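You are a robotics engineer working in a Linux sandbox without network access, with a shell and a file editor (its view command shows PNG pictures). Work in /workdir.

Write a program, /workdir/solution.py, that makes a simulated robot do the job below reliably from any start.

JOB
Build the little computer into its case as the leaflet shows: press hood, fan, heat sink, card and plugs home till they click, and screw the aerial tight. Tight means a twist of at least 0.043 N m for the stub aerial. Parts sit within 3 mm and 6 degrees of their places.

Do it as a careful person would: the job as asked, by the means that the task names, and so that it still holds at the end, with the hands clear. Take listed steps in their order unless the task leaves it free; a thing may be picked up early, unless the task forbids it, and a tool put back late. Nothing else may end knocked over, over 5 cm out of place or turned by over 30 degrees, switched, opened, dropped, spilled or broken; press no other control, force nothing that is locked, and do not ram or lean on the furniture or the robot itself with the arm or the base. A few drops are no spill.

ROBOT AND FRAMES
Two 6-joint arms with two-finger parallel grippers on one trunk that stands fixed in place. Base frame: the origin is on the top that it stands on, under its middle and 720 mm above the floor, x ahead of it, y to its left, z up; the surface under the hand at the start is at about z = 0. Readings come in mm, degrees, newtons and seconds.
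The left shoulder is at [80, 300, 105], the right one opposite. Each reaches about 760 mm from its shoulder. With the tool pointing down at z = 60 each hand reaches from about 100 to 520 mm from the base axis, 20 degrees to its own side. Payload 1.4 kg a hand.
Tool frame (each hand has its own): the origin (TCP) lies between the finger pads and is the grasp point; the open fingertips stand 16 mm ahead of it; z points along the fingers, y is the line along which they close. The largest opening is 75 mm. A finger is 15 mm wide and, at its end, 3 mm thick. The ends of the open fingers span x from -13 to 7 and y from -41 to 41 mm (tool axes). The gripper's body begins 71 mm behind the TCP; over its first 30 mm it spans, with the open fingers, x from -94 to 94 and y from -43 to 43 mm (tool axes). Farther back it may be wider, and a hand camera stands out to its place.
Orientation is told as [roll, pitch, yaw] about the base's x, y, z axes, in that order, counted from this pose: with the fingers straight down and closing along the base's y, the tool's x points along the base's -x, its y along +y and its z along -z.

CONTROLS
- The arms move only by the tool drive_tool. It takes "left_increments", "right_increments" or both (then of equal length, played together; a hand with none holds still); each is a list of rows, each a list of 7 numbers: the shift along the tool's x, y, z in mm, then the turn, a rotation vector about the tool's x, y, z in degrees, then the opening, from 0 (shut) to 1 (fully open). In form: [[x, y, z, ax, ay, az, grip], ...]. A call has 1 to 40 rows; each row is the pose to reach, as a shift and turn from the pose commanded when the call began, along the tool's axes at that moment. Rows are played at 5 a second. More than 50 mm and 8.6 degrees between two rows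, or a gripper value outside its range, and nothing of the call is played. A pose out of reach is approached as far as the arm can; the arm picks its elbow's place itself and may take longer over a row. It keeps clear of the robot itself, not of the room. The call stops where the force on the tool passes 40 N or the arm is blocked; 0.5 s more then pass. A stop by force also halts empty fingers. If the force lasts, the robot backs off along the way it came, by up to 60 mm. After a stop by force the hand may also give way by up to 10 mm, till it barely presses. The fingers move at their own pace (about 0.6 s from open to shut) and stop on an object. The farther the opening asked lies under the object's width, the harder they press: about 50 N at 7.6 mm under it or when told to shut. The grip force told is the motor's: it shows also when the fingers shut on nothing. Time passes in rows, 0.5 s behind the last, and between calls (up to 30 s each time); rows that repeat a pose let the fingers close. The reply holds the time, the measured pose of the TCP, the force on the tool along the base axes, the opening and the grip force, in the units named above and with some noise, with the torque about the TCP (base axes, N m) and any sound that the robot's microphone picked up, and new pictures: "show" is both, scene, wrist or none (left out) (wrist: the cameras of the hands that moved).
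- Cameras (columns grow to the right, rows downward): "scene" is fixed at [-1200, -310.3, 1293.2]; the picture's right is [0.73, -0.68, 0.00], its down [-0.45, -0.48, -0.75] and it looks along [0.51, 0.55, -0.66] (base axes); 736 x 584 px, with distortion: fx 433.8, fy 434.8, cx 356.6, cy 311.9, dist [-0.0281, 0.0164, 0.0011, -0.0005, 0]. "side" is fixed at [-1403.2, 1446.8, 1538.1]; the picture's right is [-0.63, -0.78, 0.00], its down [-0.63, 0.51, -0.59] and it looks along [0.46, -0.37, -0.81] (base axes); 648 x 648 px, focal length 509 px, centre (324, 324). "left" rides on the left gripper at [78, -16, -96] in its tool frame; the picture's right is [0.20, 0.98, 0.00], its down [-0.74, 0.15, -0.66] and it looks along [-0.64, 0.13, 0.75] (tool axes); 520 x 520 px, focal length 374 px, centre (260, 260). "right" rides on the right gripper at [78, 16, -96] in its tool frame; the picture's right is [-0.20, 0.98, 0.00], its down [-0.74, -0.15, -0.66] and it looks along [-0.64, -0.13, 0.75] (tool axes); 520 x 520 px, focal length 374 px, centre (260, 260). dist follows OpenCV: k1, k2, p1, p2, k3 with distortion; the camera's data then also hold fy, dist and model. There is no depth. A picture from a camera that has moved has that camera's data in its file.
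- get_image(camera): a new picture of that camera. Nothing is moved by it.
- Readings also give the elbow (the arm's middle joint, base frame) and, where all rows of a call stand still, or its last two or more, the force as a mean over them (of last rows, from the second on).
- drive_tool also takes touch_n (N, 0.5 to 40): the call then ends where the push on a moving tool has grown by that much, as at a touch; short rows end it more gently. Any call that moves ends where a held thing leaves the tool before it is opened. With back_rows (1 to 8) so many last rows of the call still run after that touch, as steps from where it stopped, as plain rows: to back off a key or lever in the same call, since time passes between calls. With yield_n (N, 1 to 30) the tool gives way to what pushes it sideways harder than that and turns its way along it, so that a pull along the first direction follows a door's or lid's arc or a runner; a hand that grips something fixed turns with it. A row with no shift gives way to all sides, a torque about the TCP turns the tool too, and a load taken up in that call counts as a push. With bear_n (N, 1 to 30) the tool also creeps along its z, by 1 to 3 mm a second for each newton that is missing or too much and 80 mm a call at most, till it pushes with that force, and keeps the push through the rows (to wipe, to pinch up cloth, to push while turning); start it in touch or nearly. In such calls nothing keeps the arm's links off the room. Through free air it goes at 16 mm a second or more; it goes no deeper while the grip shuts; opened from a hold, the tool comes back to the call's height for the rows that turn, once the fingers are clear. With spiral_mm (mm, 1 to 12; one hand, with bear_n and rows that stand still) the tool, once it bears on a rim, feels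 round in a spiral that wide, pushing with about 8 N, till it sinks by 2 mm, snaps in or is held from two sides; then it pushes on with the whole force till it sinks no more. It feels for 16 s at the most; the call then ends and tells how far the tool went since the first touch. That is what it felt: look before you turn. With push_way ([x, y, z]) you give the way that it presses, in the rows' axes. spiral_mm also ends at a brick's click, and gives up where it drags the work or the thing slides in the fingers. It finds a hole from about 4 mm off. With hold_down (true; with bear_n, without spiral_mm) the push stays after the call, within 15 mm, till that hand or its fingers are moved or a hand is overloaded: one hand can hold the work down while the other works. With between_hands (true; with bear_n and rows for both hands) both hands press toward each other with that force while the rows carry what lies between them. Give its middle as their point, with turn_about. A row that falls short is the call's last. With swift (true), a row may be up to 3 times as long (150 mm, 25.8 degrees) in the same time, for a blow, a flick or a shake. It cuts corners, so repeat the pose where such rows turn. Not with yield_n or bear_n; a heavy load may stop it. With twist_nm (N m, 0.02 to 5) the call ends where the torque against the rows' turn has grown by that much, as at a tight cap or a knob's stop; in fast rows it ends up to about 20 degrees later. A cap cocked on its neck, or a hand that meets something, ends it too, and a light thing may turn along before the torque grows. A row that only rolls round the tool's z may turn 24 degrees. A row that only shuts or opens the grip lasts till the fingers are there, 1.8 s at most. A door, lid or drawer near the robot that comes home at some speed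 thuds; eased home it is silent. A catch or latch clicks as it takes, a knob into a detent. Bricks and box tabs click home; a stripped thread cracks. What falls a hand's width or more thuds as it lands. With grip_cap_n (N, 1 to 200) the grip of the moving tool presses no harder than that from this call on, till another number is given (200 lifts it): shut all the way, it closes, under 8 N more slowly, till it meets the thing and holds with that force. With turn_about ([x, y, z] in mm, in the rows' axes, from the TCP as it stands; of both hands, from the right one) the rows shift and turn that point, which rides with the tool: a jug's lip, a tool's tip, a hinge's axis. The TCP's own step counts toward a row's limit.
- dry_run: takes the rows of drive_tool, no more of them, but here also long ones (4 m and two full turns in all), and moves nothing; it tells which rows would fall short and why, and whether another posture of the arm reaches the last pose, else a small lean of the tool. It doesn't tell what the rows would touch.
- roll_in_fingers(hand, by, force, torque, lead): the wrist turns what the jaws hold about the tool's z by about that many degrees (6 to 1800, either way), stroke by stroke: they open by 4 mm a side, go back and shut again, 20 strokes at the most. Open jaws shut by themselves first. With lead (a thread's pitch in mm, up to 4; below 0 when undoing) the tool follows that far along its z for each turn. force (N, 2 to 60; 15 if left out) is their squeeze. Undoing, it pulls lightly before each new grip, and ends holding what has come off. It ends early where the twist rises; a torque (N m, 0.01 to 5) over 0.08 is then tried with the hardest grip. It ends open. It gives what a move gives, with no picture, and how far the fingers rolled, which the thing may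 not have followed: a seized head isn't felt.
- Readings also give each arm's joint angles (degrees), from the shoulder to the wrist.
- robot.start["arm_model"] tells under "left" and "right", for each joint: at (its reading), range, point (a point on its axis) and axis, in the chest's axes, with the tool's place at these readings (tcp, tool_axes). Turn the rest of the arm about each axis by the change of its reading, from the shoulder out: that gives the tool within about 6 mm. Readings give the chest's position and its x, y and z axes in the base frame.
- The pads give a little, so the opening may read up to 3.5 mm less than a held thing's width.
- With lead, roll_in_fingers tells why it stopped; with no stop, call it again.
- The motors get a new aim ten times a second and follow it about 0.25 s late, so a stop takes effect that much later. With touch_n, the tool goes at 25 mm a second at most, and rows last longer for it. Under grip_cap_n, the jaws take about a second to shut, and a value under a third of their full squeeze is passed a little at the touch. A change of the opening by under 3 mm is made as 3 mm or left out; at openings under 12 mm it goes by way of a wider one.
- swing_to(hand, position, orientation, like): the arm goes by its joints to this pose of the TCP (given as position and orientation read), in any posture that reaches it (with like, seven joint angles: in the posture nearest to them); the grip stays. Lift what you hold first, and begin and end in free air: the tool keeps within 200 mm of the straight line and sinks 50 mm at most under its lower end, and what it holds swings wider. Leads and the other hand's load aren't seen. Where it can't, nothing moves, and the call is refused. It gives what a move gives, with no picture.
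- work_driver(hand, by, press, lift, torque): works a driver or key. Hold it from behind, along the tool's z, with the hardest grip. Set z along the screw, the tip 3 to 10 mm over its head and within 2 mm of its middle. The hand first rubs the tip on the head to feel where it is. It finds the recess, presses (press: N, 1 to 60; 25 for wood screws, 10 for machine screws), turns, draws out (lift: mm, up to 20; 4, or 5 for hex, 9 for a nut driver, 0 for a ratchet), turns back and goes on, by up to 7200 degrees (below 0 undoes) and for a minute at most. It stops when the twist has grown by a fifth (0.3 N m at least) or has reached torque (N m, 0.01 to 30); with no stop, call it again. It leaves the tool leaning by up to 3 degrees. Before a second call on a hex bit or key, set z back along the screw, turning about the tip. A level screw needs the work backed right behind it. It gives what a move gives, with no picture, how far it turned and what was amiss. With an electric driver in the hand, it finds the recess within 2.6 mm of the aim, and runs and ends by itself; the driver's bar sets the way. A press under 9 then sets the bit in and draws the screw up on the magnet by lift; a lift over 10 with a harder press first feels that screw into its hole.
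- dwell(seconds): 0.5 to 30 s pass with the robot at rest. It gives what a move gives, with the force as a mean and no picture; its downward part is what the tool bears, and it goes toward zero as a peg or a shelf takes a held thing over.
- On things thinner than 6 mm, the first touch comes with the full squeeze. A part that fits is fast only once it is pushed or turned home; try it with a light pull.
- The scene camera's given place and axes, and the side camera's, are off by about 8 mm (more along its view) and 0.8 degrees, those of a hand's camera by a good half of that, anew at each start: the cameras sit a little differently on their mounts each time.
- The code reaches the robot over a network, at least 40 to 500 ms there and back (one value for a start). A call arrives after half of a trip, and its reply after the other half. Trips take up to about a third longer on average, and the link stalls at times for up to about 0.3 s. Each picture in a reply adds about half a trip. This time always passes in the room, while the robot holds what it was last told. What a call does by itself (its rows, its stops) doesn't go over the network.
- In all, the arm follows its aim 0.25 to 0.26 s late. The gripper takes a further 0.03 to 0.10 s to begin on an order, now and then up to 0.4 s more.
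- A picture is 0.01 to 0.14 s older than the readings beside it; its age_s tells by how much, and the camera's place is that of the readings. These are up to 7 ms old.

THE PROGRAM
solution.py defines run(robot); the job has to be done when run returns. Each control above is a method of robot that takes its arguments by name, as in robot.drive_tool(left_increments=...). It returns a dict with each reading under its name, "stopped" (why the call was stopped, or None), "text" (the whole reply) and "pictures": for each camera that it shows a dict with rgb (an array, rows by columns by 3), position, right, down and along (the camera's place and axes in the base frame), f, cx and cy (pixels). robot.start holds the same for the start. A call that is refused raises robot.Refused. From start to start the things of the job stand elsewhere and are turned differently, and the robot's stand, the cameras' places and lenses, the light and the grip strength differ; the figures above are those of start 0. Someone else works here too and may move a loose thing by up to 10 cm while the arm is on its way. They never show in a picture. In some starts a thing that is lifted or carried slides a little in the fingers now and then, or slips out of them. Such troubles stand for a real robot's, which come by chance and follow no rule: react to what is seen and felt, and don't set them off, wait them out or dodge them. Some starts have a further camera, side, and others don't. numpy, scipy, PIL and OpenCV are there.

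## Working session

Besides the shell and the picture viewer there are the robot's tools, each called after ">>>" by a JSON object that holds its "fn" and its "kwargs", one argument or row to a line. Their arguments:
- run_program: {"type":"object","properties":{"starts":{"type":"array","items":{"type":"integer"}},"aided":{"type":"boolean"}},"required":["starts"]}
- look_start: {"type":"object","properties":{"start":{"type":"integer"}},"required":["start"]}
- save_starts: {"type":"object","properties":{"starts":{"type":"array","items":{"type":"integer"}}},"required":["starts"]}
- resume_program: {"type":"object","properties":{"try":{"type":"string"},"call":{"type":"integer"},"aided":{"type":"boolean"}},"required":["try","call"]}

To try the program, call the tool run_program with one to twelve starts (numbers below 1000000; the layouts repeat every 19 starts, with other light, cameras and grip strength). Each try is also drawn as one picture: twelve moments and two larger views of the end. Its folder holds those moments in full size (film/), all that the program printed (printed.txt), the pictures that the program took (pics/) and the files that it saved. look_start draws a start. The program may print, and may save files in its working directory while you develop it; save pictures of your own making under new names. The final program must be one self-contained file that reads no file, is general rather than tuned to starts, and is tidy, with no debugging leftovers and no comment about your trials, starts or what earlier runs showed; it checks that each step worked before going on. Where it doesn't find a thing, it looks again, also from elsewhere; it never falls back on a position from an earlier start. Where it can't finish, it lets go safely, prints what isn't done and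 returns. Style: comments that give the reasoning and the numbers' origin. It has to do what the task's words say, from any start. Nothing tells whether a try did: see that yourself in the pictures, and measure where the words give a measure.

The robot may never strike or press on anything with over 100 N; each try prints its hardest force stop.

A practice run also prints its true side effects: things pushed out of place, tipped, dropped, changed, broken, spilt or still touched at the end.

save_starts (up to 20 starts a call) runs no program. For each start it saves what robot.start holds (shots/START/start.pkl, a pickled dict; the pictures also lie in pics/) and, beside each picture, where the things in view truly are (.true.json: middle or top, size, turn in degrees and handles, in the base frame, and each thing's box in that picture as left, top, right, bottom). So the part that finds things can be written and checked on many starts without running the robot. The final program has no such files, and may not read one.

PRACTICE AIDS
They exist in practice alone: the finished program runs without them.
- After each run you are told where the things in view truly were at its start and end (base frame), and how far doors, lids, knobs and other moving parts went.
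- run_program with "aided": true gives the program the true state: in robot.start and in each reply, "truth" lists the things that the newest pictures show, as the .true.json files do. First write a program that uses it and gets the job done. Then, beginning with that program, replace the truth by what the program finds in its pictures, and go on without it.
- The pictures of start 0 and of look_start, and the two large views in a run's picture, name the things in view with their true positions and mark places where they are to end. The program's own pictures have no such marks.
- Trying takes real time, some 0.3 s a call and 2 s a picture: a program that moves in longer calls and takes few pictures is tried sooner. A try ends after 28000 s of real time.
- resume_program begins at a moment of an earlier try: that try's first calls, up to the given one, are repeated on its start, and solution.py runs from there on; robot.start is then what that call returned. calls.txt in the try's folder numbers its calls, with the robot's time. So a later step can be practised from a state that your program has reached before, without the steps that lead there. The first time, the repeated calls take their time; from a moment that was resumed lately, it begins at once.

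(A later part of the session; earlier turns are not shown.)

>>> {"fn": "run_program", "kwargs": {
  "starts": [582,601,620,579,598,583,571,577,585,570,580,584],
  "aided": true
}}

```text
start 582: the program ran to its end; ended at 2912 s after 3186 calls; force stops 0; side effects: none; picture: runs/046_start582/film.png
truly, at the start (base frame, mm): case base middle [183.0, 33.0, 12.0], turned 178.0 degrees; computer board middle [34.0, 153.0, 9.0], turned 120.0 degrees; heat sink middle [334.0, 50.0, 9.0], turned -85.0 degrees; servo card middle [149.0, -291.0, 13.0], turned 51.0 degrees; case hood middle [326.0, 154.0, 22.0], turned -93.0 degrees; cooling fan middle [128.0, -94.0, 8.0], turned 126.0 degrees; stub aerial middle [291.0, -216.0, 58.0], turned -95.0 degrees; trackball receiver middle [251.0, -210.0, 37.0], turned -95.0 degrees; memory stick middle [256.0, -155.0, 41.0], turned -95.0 degrees; plug holder middle [273.0, -184.0, 11.0], turned -95.0 degrees; trackball ball middle [219.0, -317.0, 25.0], turned -13.0 degrees; small dish middle [219.0, -317.0, 11.0], turned -115.0 degrees; wrist rest middle [257.0, 430.0, 12.0], turned 0.0 degrees; leaflet middle [512.0, -95.0, 118.0], turned -86.0 degrees; small dish middle [182.0, 345.0, 11.0], turned -90.0 degrees; key cap middle [297.0, 520.0, 8.0], turned -90.0 degrees
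truly, at the end (base frame, mm): case base middle [183.0, 33.0, 12.0], turned 178.0 degrees; computer board middle [183.0, 33.0, 25.0], turned 178.0 degrees; heat sink middle [201.0, 40.0, 27.0], turned -2.0 degrees; servo card middle [145.0, -284.0, 3.0], turned 48.0 degrees; case hood middle [326.0, 154.0, 22.0], turned -93.0 degrees; cooling fan middle [128.0, -94.0, 8.0], turned 126.0 degrees; stub aerial middle [291.0, -216.0, 58.0], turned -95.0 degrees; trackball receiver middle [251.0, -210.0, 37.0], turned -95.0 degrees; memory stick middle [256.0, -155.0, 41.0], turned -95.0 degrees; trackball ball middle [219.0, -317.0, 25.0], turned -13.0 degrees; small dish middle [219.0, -317.0, 11.0], turned -115.0 degrees; wrist rest middle [257.0, 430.0, 12.0], turned 0.0 degrees; small dish middle [182.0, 345.0, 11.0], turned -90.0 degrees; plug holder middle [273.0, -184.0, 11.0], turned -95.0 degrees; key cap middle [297.0, 520.0, 8.0], turned -90.0 degrees; switch board middle [172.0, 545.0, 7.0], turned -90.0 degrees
plans l-11.2 r-8.6T r-21.6T l-0.0 l-5.7 r-9.6T r-9.6T r-10.5T r-10.5T r-10.5T r-10.9T r-9.6T r-10.5T r-10.5T r-10.9T r-9.5T | retry | wide boar | Trouble with the board: no hand could take the board where it lay. Trouble with the board: the left arm would fall short. Trouble with the board: the right arm would fall short. Trouble with the heat sink: no hand could take the heat sink where it lay. Trouble with the card: no hand could take the card where it lay. Trouble with the card: the card is not where it was. Trouble with the card: the card is not where it was. Trouble with the card: the card is not where it was. Trouble with the card: the card is not where it was. Trouble with the card: the card is not where it was. Trouble with the card: the card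 is not where it was. Trouble with the card: the card is not where it was. Trouble with the card: the card is not where it was. Trouble with the card: the card is not where it was. Trouble with the card: the card is not where it was. Trouble with the card: the card is not where it was. Giving up: the card has failed twelve times. Not done: the card is not in its place; the hood is not in its place; the fan is not in its place; the aerial is not in its place; the receiver is not

start 601: the program ran to its end; ended at 2505 s after 3028 calls; force stops 0; side effects: ball is still touched; picture: runs/046_start601/film.png
truly, at the start (base frame, mm): case base middle [183.0, 33.0, 12.0], turned 178.0 degrees; computer board middle [34.0, 153.0, 9.0], turned 120.0 degrees; heat sink middle [334.0, 50.0, 9.0], turned -85.0 degrees; servo card middle [149.0, -291.0, 13.0], turned 51.0 degrees; case hood middle [326.0, 154.0, 22.0], turned -93.0 degrees; cooling fan middle [128.0, -94.0, 8.0], turned 126.0 degrees; stub aerial middle [291.0, -216.0, 58.0], turned -95.0 degrees; trackball receiver middle [251.0, -210.0, 37.0], turned -95.0 degrees; memory stick middle [256.0, -155.0, 41.0], turned -95.0 degrees; plug holder middle [273.0, -184.0, 11.0], turned -95.0 degrees; trackball ball middle [219.0, -317.0, 25.0], turned -13.0 degrees; small dish middle [219.0, -317.0, 11.0], turned -115.0 degrees; wrist rest middle [257.0, 430.0, 12.0], turned 0.0 degrees; leaflet middle [512.0, -95.0, 118.0], turned -86.0 degrees; small dish middle [182.0, 345.0, 11.0], turned -90.0 degrees; key cap middle [297.0, 520.0, 8.0], turned -90.0 degrees
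truly, at the end (base frame, mm): case base middle [183.0, 33.0, 12.0], turned 178.0 degrees; computer board middle [184.0, 32.0, 25.0], turned 177.0 degrees; heat sink middle [202.0, 39.0, 27.0], turned -2.0 degrees; servo card middle [140.0, -283.0, 3.0], turned 50.0 degrees; case hood middle [326.0, 154.0, 22.0], turned -93.0 degrees; cooling fan middle [128.0, -94.0, 8.0], turned 126.0 degrees; stub aerial middle [291.0, -216.0, 58.0], turned -95.0 degrees; trackball receiver middle [251.0, -210.0, 37.0], turned -95.0 degrees; memory stick middle [256.0, -155.0, 41.0], turned -95.0 degrees; trackball ball middle [221.0, -311.0, 25.0], turned -12.0 degrees; small dish middle [218.0, -316.0, 11.0], turned -115.0 degrees; plug holder middle [273.0, -184.0, 11.0], turned -95.0 degrees; wrist rest middle [257.0, 430.0, 12.0], turned 0.0 degrees; small dish middle [182.0, 345.0, 11.0], turned -90.0 degrees; key cap middle [297.0, 520.0, 8.0], turned -90.0 degrees; key switch middle [237.0, 535.0, 11.0], turned -90.0 degrees
plans l-11.4 r-7.0T r-14.7T r-27.3T l-0.0 l-0.0 l-0.4 l-5.7 r-15.7T r-13.8T r-46.3T | retry | wide boar | Trouble with the board: no hand could take the board where it lay. Trouble with the board: the left arm would fall short. Trouble with the board: the right arm would fall short. Trouble with the board: the right arm would fall short. Trouble with the board: the board is not where it was. Trouble with the board: the left arm was stopped: stopped in row 5 (left hand): the held thing left the tool; the commanded pose is now the measured o Trouble with the heat sink: no hand could take the heat sink where it lay. Trouble with the card: the card is not where it was. Trouble with the card: no hand could take the card where it lay. Trouble with the card: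 the right arm was stopped: out of reach. Trouble with the card: the card is not where it was. Trouble with the card: the fingers do not get round the card. Trouble with the card: no free way for the right arm. Trouble with the card: no free way for the right arm. Trouble with the card: no free way for the right arm. Trouble with the card: no free way for the right arm. Trouble with the card: no free way for the right arm. Trouble with the card: no free way for the right arm. Trouble with the card: no free way for the right arm. Giving up: the card has failed twelve times. While clearing the hands: no free way for the right arm. Not done: the card is not in its place; the hood is not in its place; the fan is not in its place; the aerial is not in its place; the receiver is not

start 620: the program ran to its end; ended at 1117 s after 2137 calls; force stops 0; side effects: none; picture: runs/046_start620/film.png
truly, at the start (base frame, mm): case base middle [183.0, 33.0, 12.0], turned 178.0 degrees; computer board middle [34.0, 153.0, 9.0], turned 120.0 degrees; heat sink middle [334.0, 50.0, 9.0], turned -85.0 degrees; case hood middle [326.0, 154.0, 22.0], turned -93.0 degrees; cooling fan middle [128.0, -94.0, 8.0], turned 126.0 degrees; stub aerial middle [291.0, -216.0, 58.0], turned -95.0 degrees; trackball receiver middle [251.0, -210.0, 37.0], turned -95.0 degrees; memory stick middle [256.0, -155.0, 41.0], turned -95.0 degrees; plug holder middle [273.0, -184.0, 11.0], turned -95.0 degrees; trackball ball middle [219.0, -317.0, 25.0], turned -13.0 degrees; small dish middle [219.0, -317.0, 11.0], turned -115.0 degrees; wrist rest middle [257.0, 430.0, 12.0], turned 0.0 degrees; leaflet middle [512.0, -95.0, 118.0], turned -86.0 degrees; small dish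 middle [182.0, 345.0, 11.0], turned -90.0 degrees; key cap middle [297.0, 520.0, 8.0], turned -90.0 degrees; resin ball middle [377.0, 585.0, 33.0], turned -90.0 degrees
truly, at the end (base frame, mm): case base middle [183.0, 33.0, 12.0], turned 178.0 degrees; computer board middle [184.0, 33.0, 25.0], turned 178.0 degrees; heat sink middle [202.0, 40.0, 27.0], turned -3.0 degrees; servo card middle [197.0, 13.0, 31.0], turned 178.0 degrees; case hood middle [326.0, 154.0, 22.0], turned -93.0 degrees; cooling fan middle [128.0, -94.0, 8.0], turned 126.0 degrees; stub aerial middle [291.0, -216.0, 58.0], turned -95.0 degrees; trackball receiver middle [251.0, -210.0, 37.0], turned -95.0 degrees; memory stick middle [256.0, -155.0, 41.0], turned -95.0 degrees; trackball ball middle [219.0, -317.0, 25.0], turned -13.0 degrees; small dish middle [219.0, -317.0, 11.0], turned -115.0 degrees; plug holder middle [273.0, -184.0, 11.0], turned -95.0 degrees; leaflet middle [512.0, -95.0, 118.0], turned -86.0 degrees; small dish middle [182.0, 345.0, 11.0], turned -90.0 degrees; wrist rest middle [257.0, 430.0, 12.0], turned 0.0 degrees
plans l-11.0 r-7.0T r-24.9T l-0.0 r-5.7 r-11.2T l0.0 r-19.6T l-12.6T l-11.2T l0.0 | retry | wide boar card card card card | Trouble with the board: no hand could take the board where it lay. Trouble with the board: the left arm would fall short. Trouble with the board: the right arm would fall short. Trouble with the heat sink: the heat sink is not where it was. Trouble with the heat sink: no hand could take the heat sink where it lay. Trouble with the card: no hand could take the card where it lay. Trouble with the card: the card is not where it was. Giving up: stopped for development

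start 579: the program ran to its end; ended at 1177 s after 882 calls; force stops 0; side effects: none; picture: runs/046_start579/film.png
truly, at the start (base frame, mm): case base middle [180.0, 9.0, 12.0], turned -42.0 degrees; computer board middle [172.0, 179.0, 9.0], turned 79.0 degrees; heat sink middle [52.0, 65.0, 9.0], turned 24.0 degrees; case hood middle [296.0, 217.0, 22.0], turned -4.0 degrees; cooling fan middle [20.0, -105.0, 8.0], turned 93.0 degrees; stub aerial middle [247.0, -190.0, 58.0], turned -82.0 degrees; trackball receiver middle [207.0, -193.0, 37.0], turned -82.0 degrees; memory stick middle [199.0, -138.0, 41.0], turned -82.0 degrees; leaflet middle [481.0, -100.0, 118.0], turned -90.0 degrees; wrist rest middle [257.0, 430.0, 12.0], turned 0.0 degrees; trackball ball middle [194.0, -348.0, 25.0], turned 26.0 degrees; small dish middle [194.0, -348.0, 11.0], turned -76.0 degrees; small dish middle [182.0, 345.0, 11.0], turned -90.0 degrees; plug holder middle [223.0, -163.0, 11.0], turned -82.0 degrees; key cap middle [297.0, 520.0, 8.0], turned -90.0 degrees; resin ball middle [377.0, 585.0, 33.0], turned -90.0 degrees
truly, at the end (base frame, mm): case base middle [180.0, 9.0, 12.0], turned -42.0 degrees; computer board middle [180.0, 10.0, 25.0], turned -41.0 degrees; heat sink middle [161.0, 15.0, 27.0], turned 48.0 degrees; servo card middle [182.0, 33.0, 30.0], turned -42.0 degrees; case hood middle [296.0, 217.0, 22.0], turned -4.0 degrees; cooling fan middle [20.0, -105.0, 8.0], turned 93.0 degrees; stub aerial middle [247.0, -190.0, 58.0], turned -82.0 degrees; trackball receiver middle [207.0, -193.0, 37.0], turned -82.0 degrees; memory stick middle [199.0, -138.0, 41.0], turned -82.0 degrees; small dish middle [182.0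, 345.0, 11.0], turned -90.0 degrees; wrist rest middle [257.0, 430.0, 12.0], turned 0.0 degrees; plug holder middle [223.0, -163.0, 11.0], turned -82.0 degrees; key cap middle [297.0, 520.0, 8.0], turned -90.0 degrees; key switch middle [237.0, 535.0, 11.0], turned -90.0 degrees; switch board middle [172.0, 545.0, 7.0], turned -90.0 degrees; key cap middle [297.0, 585.0, 8.0], turned -90.0 degrees
plans l-2.9 r-7.8 r-1.3 r-19.6T r-13.6T r0.0 | retry | wide boar heat card card card | Trouble with the board: no hand could take the board where it lay. Trouble with the heat sink: no hand could take the heat sink where it lay. Trouble with the card: no hand could take the card where it lay. Trouble with the card: the card is not where it was. Trouble with the card: no hand could take the card where it lay. Trouble with the card: no hand could take the card where it lay. Trouble with the card: no hand could take the card where it lay. Trouble with the card: no hand could take the card where it lay. Giving up: stopped for development

start 598: the program ran to its end; ended at 1476 s after 991 calls; force stops 1, the hardest at 40 N; side effects: none; picture: runs/046_start598/film.png
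truly, at the start (base frame, mm): case base middle [180.0, 9.0, 12.0], turned -42.0 degrees; computer board middle [172.0, 179.0, 9.0], turned 79.0 degrees; heat sink middle [52.0, 65.0, 9.0], turned 24.0 degrees; servo card middle [252.0, -247.0, 13.0], turned -63.0 degrees; case hood middle [296.0, 217.0, 22.0], turned -4.0 degrees; cooling fan middle [20.0, -105.0, 8.0], turned 93.0 degrees; stub aerial middle [247.0, -190.0, 58.0], turned -82.0 degrees; trackball receiver middle [207.0, -193.0, 37.0], turned -82.0 degrees; memory stick middle [199.0, -138.0, 41.0], turned -82.0 degrees; leaflet middle [481.0, -100.0, 118.0], turned -90.0 degrees; wrist rest middle [257.0, 430.0, 12.0], turned 0.0 degrees; trackball ball middle [194.0, -348.0, 25.0], turned 26.0 degrees; small dish middle [194.0, -348.0, 11.0], turned -76.0 degrees; plug holder middle [223.0, -163.0, 11.0], turned -82.0 degrees; small dish middle [182.0, 345.0, 11.0], turned -90.0 degrees; key cap middle [297.0, 520.0, 8.0], turned -90.0 degrees
truly, at the end (base frame, mm): case base middle [180.0, 9.0, 12.0], turned -42.0 degrees; computer board middle [180.0, 9.0, 25.0], turned -42.0 degrees; heat sink middle [161.0, 15.0, 27.0], turned -132.0 degrees; servo card middle [344.0, -328.0, 3.0], turned 152.0 degrees; case hood middle [296.0, 217.0, 22.0], turned -4.0 degrees; cooling fan middle [20.0, -105.0, 8.0], turned 93.0 degrees; stub aerial middle [247.0, -190.0, 58.0], turned -82.0 degrees; trackball receiver middle [207.0, -193.0, 37.0], turned -82.0 degrees; memory stick middle [199.0, -138.0, 41.0], turned -82.0 degrees; trackball ball middle [194.0, -348.0, 25.0], turned 26.0 degrees; small dish middle [194.0, -348.0, 11.0], turned -76.0 degrees; wrist rest middle [257.0, 430.0, 12.0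], turned 0.0 degrees; small dish middle [182.0, 345.0, 11.0], turned -90.0 degrees; key cap middle [297.0, 520.0, 8.0], turned -90.0 degrees; key switch middle [237.0, 535.0, 11.0], turned -90.0 degrees; plug holder middle [223.0, -163.0, 11.0], turned -82.0 degrees
plans l-3.0 r-7.9 r-1.5 r-24.5T r-0.6T r-68.0T | retry | wide boar card | Trouble with the board: no hand could take the board where it lay. Trouble with the heat sink: no hand could take the heat sink where it lay. Trouble with the card: no hand could take the card where it lay. Trouble with the card: the card is not where it was. Trouble with the card: no hand could take the card where it lay. Trouble with the card: no hand could take the card where it lay. Trouble with the card: no hand could take the card where it lay. Trouble with the card: no hand could take the card where it lay. Trouble with the card: no hand could take the card where it lay. Trouble with the card: no hand could take the card where it lay. Trouble with the card: no hand could take the card where it lay. Trouble with the card: no hand could take the card where it lay. Trouble with the card: the card has turned in the fingers. Trouble with the card: the right arm was stopped: stopped in row 5 (right hand): the force on the tool passed its limit at 40 N (the readings are from Giving up: the card has failed twelve times. Not done: the card is not in its place; the hood is not in its place; the fan is not in its place; the aerial is not in its place; the receiver is not

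start 583: the program ran to its end; ended at 878 s after 762 calls; force stops 0; side effects: none; picture: runs/046_start583/film.png
truly, at the start (base frame, mm): case base middle [260.0, 138.0, 12.0], turned -93.0 degrees; computer board middle [104.0, 124.0, 9.0], turned 127.0 degrees; heat sink middle [89.0, -3.0, 9.0], turned -131.0 degrees; servo card middle [146.0, 258.0, 13.0], turned -12.0 degrees; case hood middle [408.0, 375.0, 22.0], turned 112.0 degrees; cooling fan middle [294.0, -1.0, 8.0], turned -7.0 degrees; stub aerial middle [235.0, -94.0, 58.0], turned -88.0 degrees; trackball receiver middle [195.0, -94.0, 37.0], turned -88.0 degrees; memory stick middle [193.0, -38.0, 41.0], turned -88.0 degrees; trackball ball middle [317.0, -227.0, 25.0], turned 45.0 degrees; small dish middle [317.0, -227.0, 11.0], turned -57.0 degrees; leaflet middle [473.0, 64.0, 118.0], turned -89.0 degrees; small dish middle [182.0, 445.0, 11.0], turned -90.0 degrees; wrist rest middle [257.0, 530.0, 12.0], turned 0.0 degrees; plug holder middle [214.0, -65.0, 11.0], turned -88.0 degrees; key cap middle [297.0, 620.0, 8.0], turned -90.0 degrees
truly, at the end (base frame, mm): case base middle [260.0, 138.0, 12.0], turned -93.0 degrees; computer board middle [259.0, 138.0, 25.0], turned -93.0 degrees; heat sink middle [252.0, 156.0, 27.0], turned 177.0 degrees; servo card middle [279.0, 151.0, 31.0], turned 86.0 degrees; case hood middle [408.0, 375.0, 22.0], turned 112.0 degrees; cooling fan middle [294.0, -1.0, 8.0], turned -7.0 degrees; trackball receiver middle [195.0, -94.0, 37.0], turned -88.0 degrees; memory stick middle [193.0, -38.0, 41.0], turned -88.0 degrees; trackball ball middle [317.0, -227.0, 25.0], turned 45.0 degrees; small dish middle [317.0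, -227.0, 11.0], turned -57.0 degrees; leaflet middle [473.0, 64.0, 118.0], turned -89.0 degrees; plug holder middle [214.0, -65.0, 11.0], turned -88.0 degrees; small dish middle [182.0, 445.0, 11.0], turned -90.0 degrees; wrist rest middle [257.0, 530.0, 12.0], turned 0.0 degrees
plans l-0.7 l-5.7 l-6.4T l-6.2T l0.0 | retry | wide boar heat card | Trouble with the board: no hand could take the board where it lay. Trouble with the heat sink: no hand could take the heat sink where it lay. Trouble with the card: no hand could take the card where it lay. Trouble with the card: the left arm would fall short. Giving up: stopped for development

start 571: the program ran to its end; ended at 1247 s after 970 calls; force stops 0; side effects: none; picture: runs/046_start571/film.png
truly, at the start (base frame, mm): case base middle [288.0, -62.0, 12.0], turned -103.0 degrees; computer board middle [90.0, 26.0, 9.0], turned -87.0 degrees; heat sink middle [249.0, 114.0, 9.0], turned 117.0 degrees; servo card middle [148.0, -135.0, 13.0], turned 64.0 degrees; case hood middle [355.0, 101.0, 22.0], turned 152.0 degrees; cooling fan middle [166.0, -46.0, 8.0], turned -168.0 degrees; stub aerial middle [243.0, -259.0, 58.0], turned -104.0 degrees; trackball receiver middle [204.0, -248.0, 37.0], turned -104.0 degrees; memory stick middle [218.0, -193.0, 41.0], turned -104.0 degrees; trackball ball middle [354.0, -361.0, 25.0], turned 16.0 degrees; small dish middle [354.0, -361.0, 11.0], turned -86.0 degrees; wrist rest middle [307.0, 380.0, 12.0], turned 0.0 degrees; small dish middle [232.0, 295.0, 11.0], turned -90.0 degrees; key cap middle [347.0, 470.0, 8.0], turned -90.0 degrees; plug holder middle [231.0, -225.0, 11.0], turned -104.0 degrees; resin ball middle [427.0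, 535.0, 33.0], turned -90.0 degrees
truly, at the end (base frame, mm): case base middle [288.0, -62.0, 12.0], turned -103.0 degrees; computer board middle [289.0, -62.0, 25.0], turned -103.0 degrees; heat sink middle [285.0, -42.0, 27.0], turned -103.0 degrees; servo card middle [310.0, -52.0, 30.0], turned 77.0 degrees; case hood middle [355.0, 101.0, 22.0], turned 152.0 degrees; cooling fan middle [166.0, -46.0, 8.0], turned -168.0 degrees; stub aerial middle [243.0, -259.0, 58.0], turned -104.0 degrees; trackball receiver middle [204.0, -248.0, 37.0], turned -104.0 degrees; memory stick middle [218.0, -193.0, 41.0], turned -104.0 degrees; wrist rest middle [307.0, 380.0, 12.0], turned 0.0 degrees; small dish middle [232.0, 295.0, 11.0], turned -90.0 degrees; plug holder middle [231.0, -225.0, 11.0], turned -104.0 degrees; switch board middle [222.0, 495.0, 7.0], turned -90.0 degrees; key switch middle [287.0, 540.0, 11.0], turned -90.0 degrees; key cap middle [347.0, 535.0, 8.0], turned -90.0 degrees; leaflet middle [566.0, 34.0, 118.0], turned -88.0 degrees
plans l-4.0T r0.0 l-5.7 l-20.3T l-5.7 r0.0 l-16.6T l-11.2T r0.0 | retry | wide boar heat card card | Trouble with the board: no hand could take the board where it lay. Trouble with the heat sink: no hand could take the heat sink where it lay. Trouble with the heat sink: the heat sink is not where it was. Trouble with the card: no hand could take the card where it lay. Trouble with the card: the card is not where it was. Giving up: stopped for development

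start 577: the program ran to its end; ended at 684 s after 684 calls; force stops 0; side effects: none; picture: runs/046_start577/film.png
truly, at the start (base frame, mm): case base middle [276.0, 92.0, 12.0], turned -173.0 degrees; computer board middle [81.0, 111.0, 9.0], turned -52.0 degrees; heat sink middle [408.0, 99.0, 9.0], turned 108.0 degrees; servo card middle [169.0, -56.0, 13.0], turned -117.0 degrees; case hood middle [337.0, 233.0, 22.0], turned 11.0 degrees; cooling fan middle [403.0, -216.0, 8.0], turned -134.0 degrees; stub aerial middle [357.0, -109.0, 58.0], turned -109.0 degrees; trackball receiver middle [320.0, -94.0, 37.0], turned -109.0 degrees; memory stick middle [338.0, -41.0, 41.0], turned -109.0 degrees; trackball ball middle [245.0, -212.0, 25.0], turned 8.0 degrees; small dish middle [245.0, -212.0, 11.0], turned -94.0 degrees; small dish middle [232.0, 395.0, 11.0], turned -90.0 degrees; wrist rest middle [307.0, 480.0, 12.0], turned 0.0 degrees; plug holder middle [348.0, -74.0, 11.0], turned -109.0 degrees; key cap middle [347.0, 570.0, 8.0], turned -90.0 degrees; leaflet middle [578.0, 38.0, 118.0], turned -87.0 degrees
truly, at the end (base frame, mm): case base middle [276.0, 92.0, 12.0], turned -173.0 degrees; computer board middle [275.0, 91.0, 25.0], turned -173.0 degrees; heat sink middle [292.0, 102.0, 27.0], turned -172.0 degrees; servo card middle [292.0, 74.0, 30.0], turned -174.0 degrees; case hood middle [337.0, 233.0, 22.0], turned 11.0 degrees; cooling fan middle [403.0, -216.0, 8.0], turned -134.0 degrees; stub aerial middle [357.0, -109.0, 58.0], turned -109.0 degrees; trackball receiver middle [320.0, -94.0, 37.0], turned -109.0 degrees; memory stick middle [338.0, -41.0, 41.0], turned -109.0 degrees; plug holder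 middle [348.0, -74.0, 11.0], turned -109.0 degrees; trackball ball middle [245.0, -212.0, 25.0], turned 8.0 degrees; small dish middle [245.0, -212.0, 11.0], turned -94.0 degrees; leaflet middle [578.0, 38.0, 118.0], turned -87.0 degrees; small dish middle [232.0, 395.0, 11.0], turned -90.0 degrees; wrist rest middle [307.0, 480.0, 12.0], turned 0.0 degrees
plans r-4.5 l-10.3 l0.0 r-16.1T l-11.2T l0.0T l0.0 | retry | wide card card | Trouble with the board: no hand could take the board where it lay. Trouble with the heat sink: no hand could take the heat sink where it lay. Trouble with the card: no hand could take the card where it lay. Trouble with the card: the card is not where it was. Trouble with the card: the left arm would fall short. Giving up: stopped for development

start 585: the program ran to its end; ended at 925 s after 707 calls; force stops 0; side effects: none; picture: runs/046_start585/film.png
truly, at the start (base frame, mm): case base middle [338.0, -267.0, 12.0], turned -100.0 degrees; computer board middle [94.0, -101.0, 9.0], turned -136.0 degrees; heat sink middle [345.0, -384.0, 9.0], turned 60.0 degrees; servo card middle [341.0, -448.0, 13.0], turned 144.0 degrees; case hood middle [349.0, -32.0, 22.0], turned -69.0 degrees; cooling fan middle [210.0, -206.0, 8.0], turned -173.0 degrees; stub aerial middle [279.0, -473.0, 58.0], turned -91.0 degrees; trackball receiver middle [239.0, -470.0, 37.0], turned -91.0 degrees; memory stick middle [241.0, -414.0, 41.0], turned -91.0 degrees; resin ball middle [427.0, 335.0, 33.0], turned -90.0 degrees; trackball ball middle [149.0, -539.0, 25.0], turned 2.0 degrees; small dish middle [149.0, -539.0, 11.0], turned -100.0 degrees; ball rest middle [427.0, 335.0, 6.0], turned -90.0 degrees; key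 cap middle [347.0, 270.0, 8.0], turned -90.0 degrees; key cap middle [347.0, 335.0, 8.0], turned -90.0 degrees; key switch middle [287.0, 285.0, 11.0], turned -90.0 degrees
truly, at the end (base frame, mm): case base middle [338.0, -267.0, 12.0], turned -100.0 degrees; computer board middle [338.0, -267.0, 25.0], turned -100.0 degrees; heat sink middle [334.0, -247.0, 27.0], turned -100.0 degrees; servo card middle [359.0, -256.0, 30.0], turned -100.0 degrees; case hood middle [349.0, -32.0, 22.0], turned -69.0 degrees; cooling fan middle [210.0, -206.0, 8.0], turned -173.0 degrees; stub aerial middle [279.0, -473.0, 58.0], turned -91.0 degrees; trackball receiver middle [239.0, -470.0, 37.0], turned -91.0 degrees; memory stick middle [241.0, -414.0, 41.0], turned -91.0 degrees; key switch middle [287.0, 340.0, 11.0], turned -90.0 degrees; key switch middle [287.0, 285.0, 11.0], turned -90.0 degrees; switch board middle [222.0, 295.0, 7.0], turned -90.0 degrees; key cap middle [347.0, 335.0, 8.0], turned -90.0 degrees; key cap middle [347.0, 270.0, 8.0], turned -90.0 degrees; leaflet middle [556.0, -183.0, 118.0], turned -86.0 degrees; trackball base middle [311.0, 480.0, 36.0], turned -90.0 degrees
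plans r0.0 r-5.7 r-17.1T r-10.6T r0.0 | retry | wide card card | Trouble with the board: no hand could take the board where it lay. Trouble with the heat sink: no hand could take the heat sink where it lay. Trouble with the card: no hand could take the card where it lay. Giving up: stopped for development

start 570: the program ran to its end; ended at 687 s after 600 calls; force stops 0; side effects: none; picture: runs/046_start570/film.png
truly, at the start (base frame, mm): case base middle [347.0, 18.0, 12.0], turned -91.0 degrees; computer board middle [77.0, 140.0, 9.0], turned 129.0 degrees; heat sink middle [415.0, 247.0, 9.0], turned -121.0 degrees; servo card middle [214.0, 29.0, 13.0], turned 20.0 degrees; case hood middle [297.0, 203.0, 22.0], turned 93.0 degrees; cooling fan middle [159.0, -54.0, 8.0], turned -70.0 degrees; stub aerial middle [311.0, -218.0, 58.0], turned -99.0 degrees; trackball receiver middle [272.0, -209.0, 37.0], turned -99.0 degrees; memory stick middle [281.0, -154.0, 41.0], turned -99.0 degrees; wrist rest middle [307.0, 430.0, 12.0], turned 0.0 degrees; plug holder middle [296.0, -185.0, 11.0], turned -99.0 degrees; small dish middle [232.0, 345.0, 11.0], turned -90.0 degrees; trackball ball middle [221.0, -330.0, 25.0], turned 10.0 degrees; small dish middle [221.0, -330.0, 11.0], turned -92.0 degrees; leaflet middle [533.0, -109.0, 118.0], turned -90.0 degrees; key cap middle [347.0, 520.0, 8.0], turned -90.0 degrees
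truly, at the end (base frame, mm): case base middle [347.0, 18.0, 12.0], turned -91.0 degrees; computer board middle [346.0, 17.0, 25.0], turned -90.0 degrees; heat sink middle [338.0, 35.0, 27.0], turned 90.0 degrees; servo card middle [365.0, 31.0, 30.0], turned -91.0 degrees; case hood middle [297.0, 203.0, 22.0], turned 93.0 degrees; cooling fan middle [159.0, -54.0, 8.0], turned -70.0 degrees; stub aerial middle [311.0, -218.0, 58.0], turned -99.0 degrees; trackball receiver middle [272.0, -209.0, 37.0], turned -99.0 degrees; memory stick middle [281.0, -154.0, 41.0], turned -99.0 degrees; trackball ball middle [221.0, -330.0, 25.0], turned 10.0 degrees; small dish middle [221.0, -330.0, 11.0], turned -92.0 degrees; leaflet middle [533.0, -109.0, 118.0], turned -90.0 degrees; plug holder middle [296.0, -185.0, 11.0], turned -99.0 degrees; small dish middle [232.0, 345.0, 11.0], turned -90.0 degrees; wrist rest middle [307.0, 430.0, 12.0], turned 0.0 degrees
plans l-0.9 l-5.7 l0.0 l-15.6T l0.0T l0.0 | retry | wide boar | Trouble with the board: no hand could take the board where it lay. Trouble with the heat sink: no hand could take the heat sink where it lay. Trouble with the card: no hand could take the card where it lay. Trouble with the card: the card is not where it was. Trouble with the card: no free way for the left arm. Giving up: stopped for development

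start 580: the program ran to its end; ended at 1201 s after 958 calls; force stops 0; side effects: none; picture: runs/046_start580/film.png
truly, at the start (base frame, mm): case base middle [251.0, 11.0, 12.0], turned 171.0 degrees; computer board middle [115.0, 165.0, 9.0], turned -136.0 degrees; heat sink middle [280.0, 165.0, 9.0], turned 5.0 degrees; servo card middle [165.0, -252.0, 13.0], turned 34.0 degrees; case hood middle [419.0, 186.0, 22.0], turned 85.0 degrees; cooling fan middle [192.0, -137.0, 8.0], turned 138.0 degrees; stub aerial middle [321.0, -173.0, 58.0], turned -85.0 degrees; trackball receiver middle [281.0, -175.0, 37.0], turned -85.0 degrees; memory stick middle [276.0, -119.0, 41.0], turned -85.0 degrees; trackball ball middle [283.0, -307.0, 25.0], turned -19.0 degrees; wrist rest middle [307.0, 380.0, 12.0], turned 0.0 degrees; small dish middle [283.0, -307.0, 11.0], turned -121.0 degrees; small dish middle [232.0, 295.0, 11.0], turned -90.0 degrees; key cap middle [347.0, 470.0, 8.0], turned -90.0 degrees; plug holder middle [298.0, -145.0, 11.0], turned -85.0 degrees; leaflet middle [552.0, -109.0, 118.0], turned -94.0 degrees
truly, at the end (base frame, mm): case base middle [251.0, 11.0, 12.0], turned 171.0 degrees; computer board middle [251.0, 12.0, 25.0], turned 171.0 degrees; heat sink middle [270.0, 17.0, 27.0], turned -9.0 degrees; servo card middle [262.0, -9.0, 30.0], turned 171.0 degrees; case hood middle [419.0, 186.0, 22.0], turned 85.0 degrees; cooling fan middle [192.0, -137.0, 8.0], turned 138.0 degrees; stub aerial middle [321.0, -173.0, 58.0], turned -85.0 degrees; trackball receiver middle [281.0, -175.0, 37.0], turned -85.0 degrees; memory stick middle [276.0, -119.0, 41.0], turned -85.0 degrees; trackball ball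 middle [290.0, -296.0, 25.0], turned -25.0 degrees; plug holder middle [298.0, -145.0, 11.0], turned -85.0 degrees; small dish middle [288.0, -290.0, 11.0], turned -125.0 degrees; leaflet middle [552.0, -109.0, 118.0], turned -94.0 degrees; small dish middle [232.0, 295.0, 11.0], turned -90.0 degrees; wrist rest middle [307.0, 380.0, 12.0], turned 0.0 degrees
plans l-0.3 r-4.5 l-7.3 l-5.7 r-7.6 r-34.9T r-41.9T r-48.9T r0.0 l0.0 | retry | wide boar heat card | Trouble with the board: no hand could take the board where it lay. Trouble with the board: the fingers do not get round the board. Trouble with the board: the right arm would fall short. Trouble with the heat sink: no hand could take the heat sink where it lay. Trouble with the card: no hand could take the card where it lay. Trouble with the card: the card is not where it was. Trouble with the card: the fingers do not get round the card. Trouble with the card: the fingers do not get round the card. Trouble with the card: the right arm would fall short. Trouble with the card: the card is not where it was. Giving up: stopped for development

start 584: the program ran to its end; ended at 525 s after 428 calls; force stops 0; side effects: none; picture: runs/046_start584/film.png
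truly, at the start (base frame, mm): case base middle [268.0, 28.0, 12.0], turned 98.0 degrees; computer board middle [126.0, 24.0, 9.0], turned 46.0 degrees; heat sink middle [202.0, 144.0, 9.0], turned -172.0 degrees; servo card middle [175.0, -88.0, 13.0], turned 143.0 degrees; case hood middle [433.0, 323.0, 22.0], turned 70.0 degrees; cooling fan middle [122.0, -134.0, 8.0], turned -18.0 degrees; stub aerial middle [237.0, -215.0, 58.0], turned -100.0 degrees; trackball receiver middle [198.0, -206.0, 37.0], turned -100.0 degrees; memory stick middle [207.0, -151.0, 41.0], turned -100.0 degrees; trackball ball middle [265.0, -320.0, 25.0], turned 50.0 degrees; small dish middle [265.0, -320.0, 11.0], turned -52.0 degrees; wrist rest middle [257.0, 430.0, 12.0], turned 0.0 degrees; plug holder middle [222.0, -182.0, 11.0], turned -100.0 degrees; small dish middle [182.0, 345.0, 11.0], turned -90.0 degrees; key cap middle [297.0, 520.0, 8.0], turned -90.0 degrees; leaflet middle [466.0, 17.0, 118.0], turned -89.0 degrees
truly, at the end (base frame, mm): case base middle [268.0, 28.0, 12.0], turned 98.0 degrees; computer board middle [268.0, 27.0, 25.0], turned 97.0 degrees; heat sink middle [278.0, 10.0, 27.0], turned 97.0 degrees; servo card middle [251.0, 11.0, 30.0], turned 98.0 degrees; case hood middle [433.0, 323.0, 22.0], turned 70.0 degrees; cooling fan middle [122.0, -134.0, 8.0], turned -18.0 degrees; stub aerial middle [237.0, -215.0, 58.0], turned -100.0 degrees; trackball receiver middle [198.0, -206.0, 37.0], turned -100.0 degrees; memory stick middle [207.0, -151.0, 41.0], turned -100.0 degrees; trackball ball middle [265.0, -320.0, 25.0], turned 50.0 degrees; small dish middle [265.0, -320.0, 11.0], turned -52.0 degrees; plug holder middle [222.0,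 -182.0, 11.0], turned -100.0 degrees; leaflet middle [466.0, 17.0, 118.0], turned -89.0 degrees; small dish middle [182.0, 345.0, 11.0], turned -90.0 degrees; wrist rest middle [257.0, 430.0, 12.0], turned 0.0 degrees
plans l0.0 l-5.7 l0.0 | retry | wide | Trouble with the board: no hand could take the board where it lay. Trouble with the heat sink: no hand could take the heat sink where it lay. Trouble with the card: no hand could take the card where it lay. Giving up: stopped for development
```

```bash
cd /workdir; f() { grep -av '^   see\|^   sight' runs/$1/verbose.txt; }; for s in 582 601 620; do echo == $s; f 046_start$s | grep -a -A14 "DRAG board" | cut -c1-170 | head -16; done; echo; f 046_start582 | grep -a -A200 "DRAG card" | grep -av "spot\|SWAY" | cut -c1-200 | head -50
```

```text
== 582
DRAG board left 0 [60.  0.  0.]
  hover [ -1.99   1.84 -59.04  -0.61   1.08   0.04] [-0.59  0.13  0.07 -0.19  0.5  -0.62]
  hover [ 0.53  1.8   1.49 -0.65  0.4  -0.21] [-0.04  0.53  0.12  0.04  0.36  0.11]
  down [-1.86 -1.75 -1.48  0.54 -0.3  -0.23] [-0.06  0.01 -0.29 -0.14 -0.4   0.04] [1.0, -0.5, 2.1]
  relaxed [0.9, -2.3, 0.2]
Trouble with the board: no hand could take the board where it lay.
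SWAY 0.7
SWAY 0.35
PLAN board left 25.7 20 base -11.2
  hover [ -7.46   1.27 -67.16   0.46  -3.48   0.23] [-0.06  0.48 -0.1  -0.29  0.37  0.14]
   DRY left hand would fall short: row 6, 7, 8, 9, 10, 11 (row 6: the arm would meet the robot's body; short by 7.0 mm and 0.0 degrees; no clear posture reaches the last 
Trouble with the board: the left arm would fall short.
SWAY 0.7
SWAY 0.35
PLAN board right 25.7 28 table -8.6
== 601
DRAG board left 0 [60.  0.  0.]
  hover [  0.59  -3.36 -62.55  -0.44   0.95   0.2 ] [ 0.72 -0.   -0.81  0.54  0.3   0.58]
  hover [-0.2   1.91  3.92 -0.79  0.02 -0.38] [-0.09  0.7   0.56 -0.8   0.5   0.19]
  hover [ 0.53  0.18 -0.91  0.01 -0.01  0.  ] [-0.07 -0.17 -0.05  0.3  -0.05 -0.11]
  down [ 0.59  0.24 -0.27 -0.14  0.19  0.07] [ 0.03  0.03 -0.08  0.17 -0.02 -0.07] [0.5, -0.8, 1.4]
  relaxed [0.3, -0.3, 0.1]
Trouble with the board: no hand could take the board where it lay.
SWAY 0.7
SWAY 0.35
PLAN board left 25.7 20 base -11.4
  hover [ -6.45   0.74 -67.78  -0.07  -2.91   0.2 ] [ 0.13  0.64 -0.45  0.1   0.35  0.24]
   DRY left hand would fall short: row 6, 7, 8, 9, 10, 11 (row 6: the arm would meet the robot's body; short by 10.0 mm and 0.0 degrees; no clear posture reaches the last
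Trouble with the board: the left arm would fall short.
SWAY 0.7
PLAN board right 25.7 35 table -7.0
== 620
DRAG board left 0 [ 52. -30.   0.]
  hover [  0.99  -1.89 -57.31   0.12   1.21  -0.15] [ 0.51  0.14  0.22 -0.52 -0.1   0.72]
  hover [ 1.93  2.08  0.92 -0.67  0.38 -0.2 ] [0.02 0.14 0.19 0.19 0.65 0.16]
  hover [-0.15  1.73  0.5   0.2   0.31  0.19] [-0.66  0.41 -0.1   0.02 -0.26 -0.87]
  down [ 0.9  -0.2  -0.43  0.35 -0.02 -0.18] [-0.34 -0.05  0.15  0.12 -0.16 -0.14] [0.1, -3.7, 1.0]
  relaxed [0.1, -2.2, 0.2]
Trouble with the board: no hand could take the board where it lay.
SWAY 0.7
SWAY 0.35
PLAN board left 25.7 20 base -11.0
  hover [ -6.81   3.39 -65.5   -0.12  -2.66   0.85] [-0.38  0.44  0.07 -0.13  0.42 -0.62]
   DRY left hand would fall short: row 5, 6, 7, 8, 9, 10, 11 (row 5: the arm would meet the robot's body; short by 4.0 mm and 0.0 degrees; no clear posture reaches the la
Trouble with the board: the left arm would fall short.
SWAY 0.7
PLAN board right 25.7 35 table -7.0

DRAG card right 0 [ 0. 60.  0.]
  hover [ -4.71  -0.31 -53.12   0.65  -1.    -0.22] [ 0.8  -0.52 -0.01 -0.91  0.12  0.76]
  hover [ 1.65 -0.88  0.11  0.57  1.21  0.02] [-0.17  1.13 -0.29  0.44  0.16 -0.22]
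  down [-0.75  0.16 -1.62 -0.4  -0.9   0.21] [-0.15 -1.12 -0.02  0.08 -0.02 -0.01] [2.4, -0.2, 2.2]
  relaxed [1.0, 1.7, -0.6]
Trouble with the card: no hand could take the card where it lay.
PLAN card right 33 10 table -9.6
Trouble with the card: the card is not where it was.
  examined [-0.6] [(array([ 445., -261.,   11.]), 91)]
  examined [0.5] [(array([ 473., -189.,   10.]), 84)]
PLAN card right 33 10 table -9.6
Trouble with the card: the card is not where it was.
PLAN card right 33 10 table -10.5
Trouble with the card: the card is not where it was.
  examined [1.4] [(array([ 440., -256.,   20.]), 81)]
PLAN card right 33 10 table -10.5
Trouble with the card: the card is not where it was.
  examined [1.3] [(array([ 442., -256.,   17.]), 82)]
PLAN card right 33 10 table -10.5
Trouble with the card: the card is not where it was.
  examined [2.6] [(array([ 441., -256.,   18.]), 81)]
PLAN card right 33 10 table -10.9
Trouble with the card: the card is not where it was.
PLAN card right 33 10 table -9.6
Trouble with the card: the card is not where it was.
  examined [2.1] [(array([ 440., -256.,   19.]), 81)]
PLAN card right 33 10 table -10.5
Trouble with the card: the card is not where it was.
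PLAN card right 33 10 table -10.5
Trouble with the card: the card is not where it was.
PLAN card right 33 10 table -10.9
Trouble with the card: the card is not where it was.
PLAN card right 33 10 table -9.5
Trouble with the card: the card is not where it was.
Giving up: the card has failed twelve times.
Not done: the card is not in its place; the hood is not in its place; the fan is not in its place; the aerial is not in its place; the receiver is not in its place; the stick is not in its place; the 
END 3186 2911.8 1240.677716491
```

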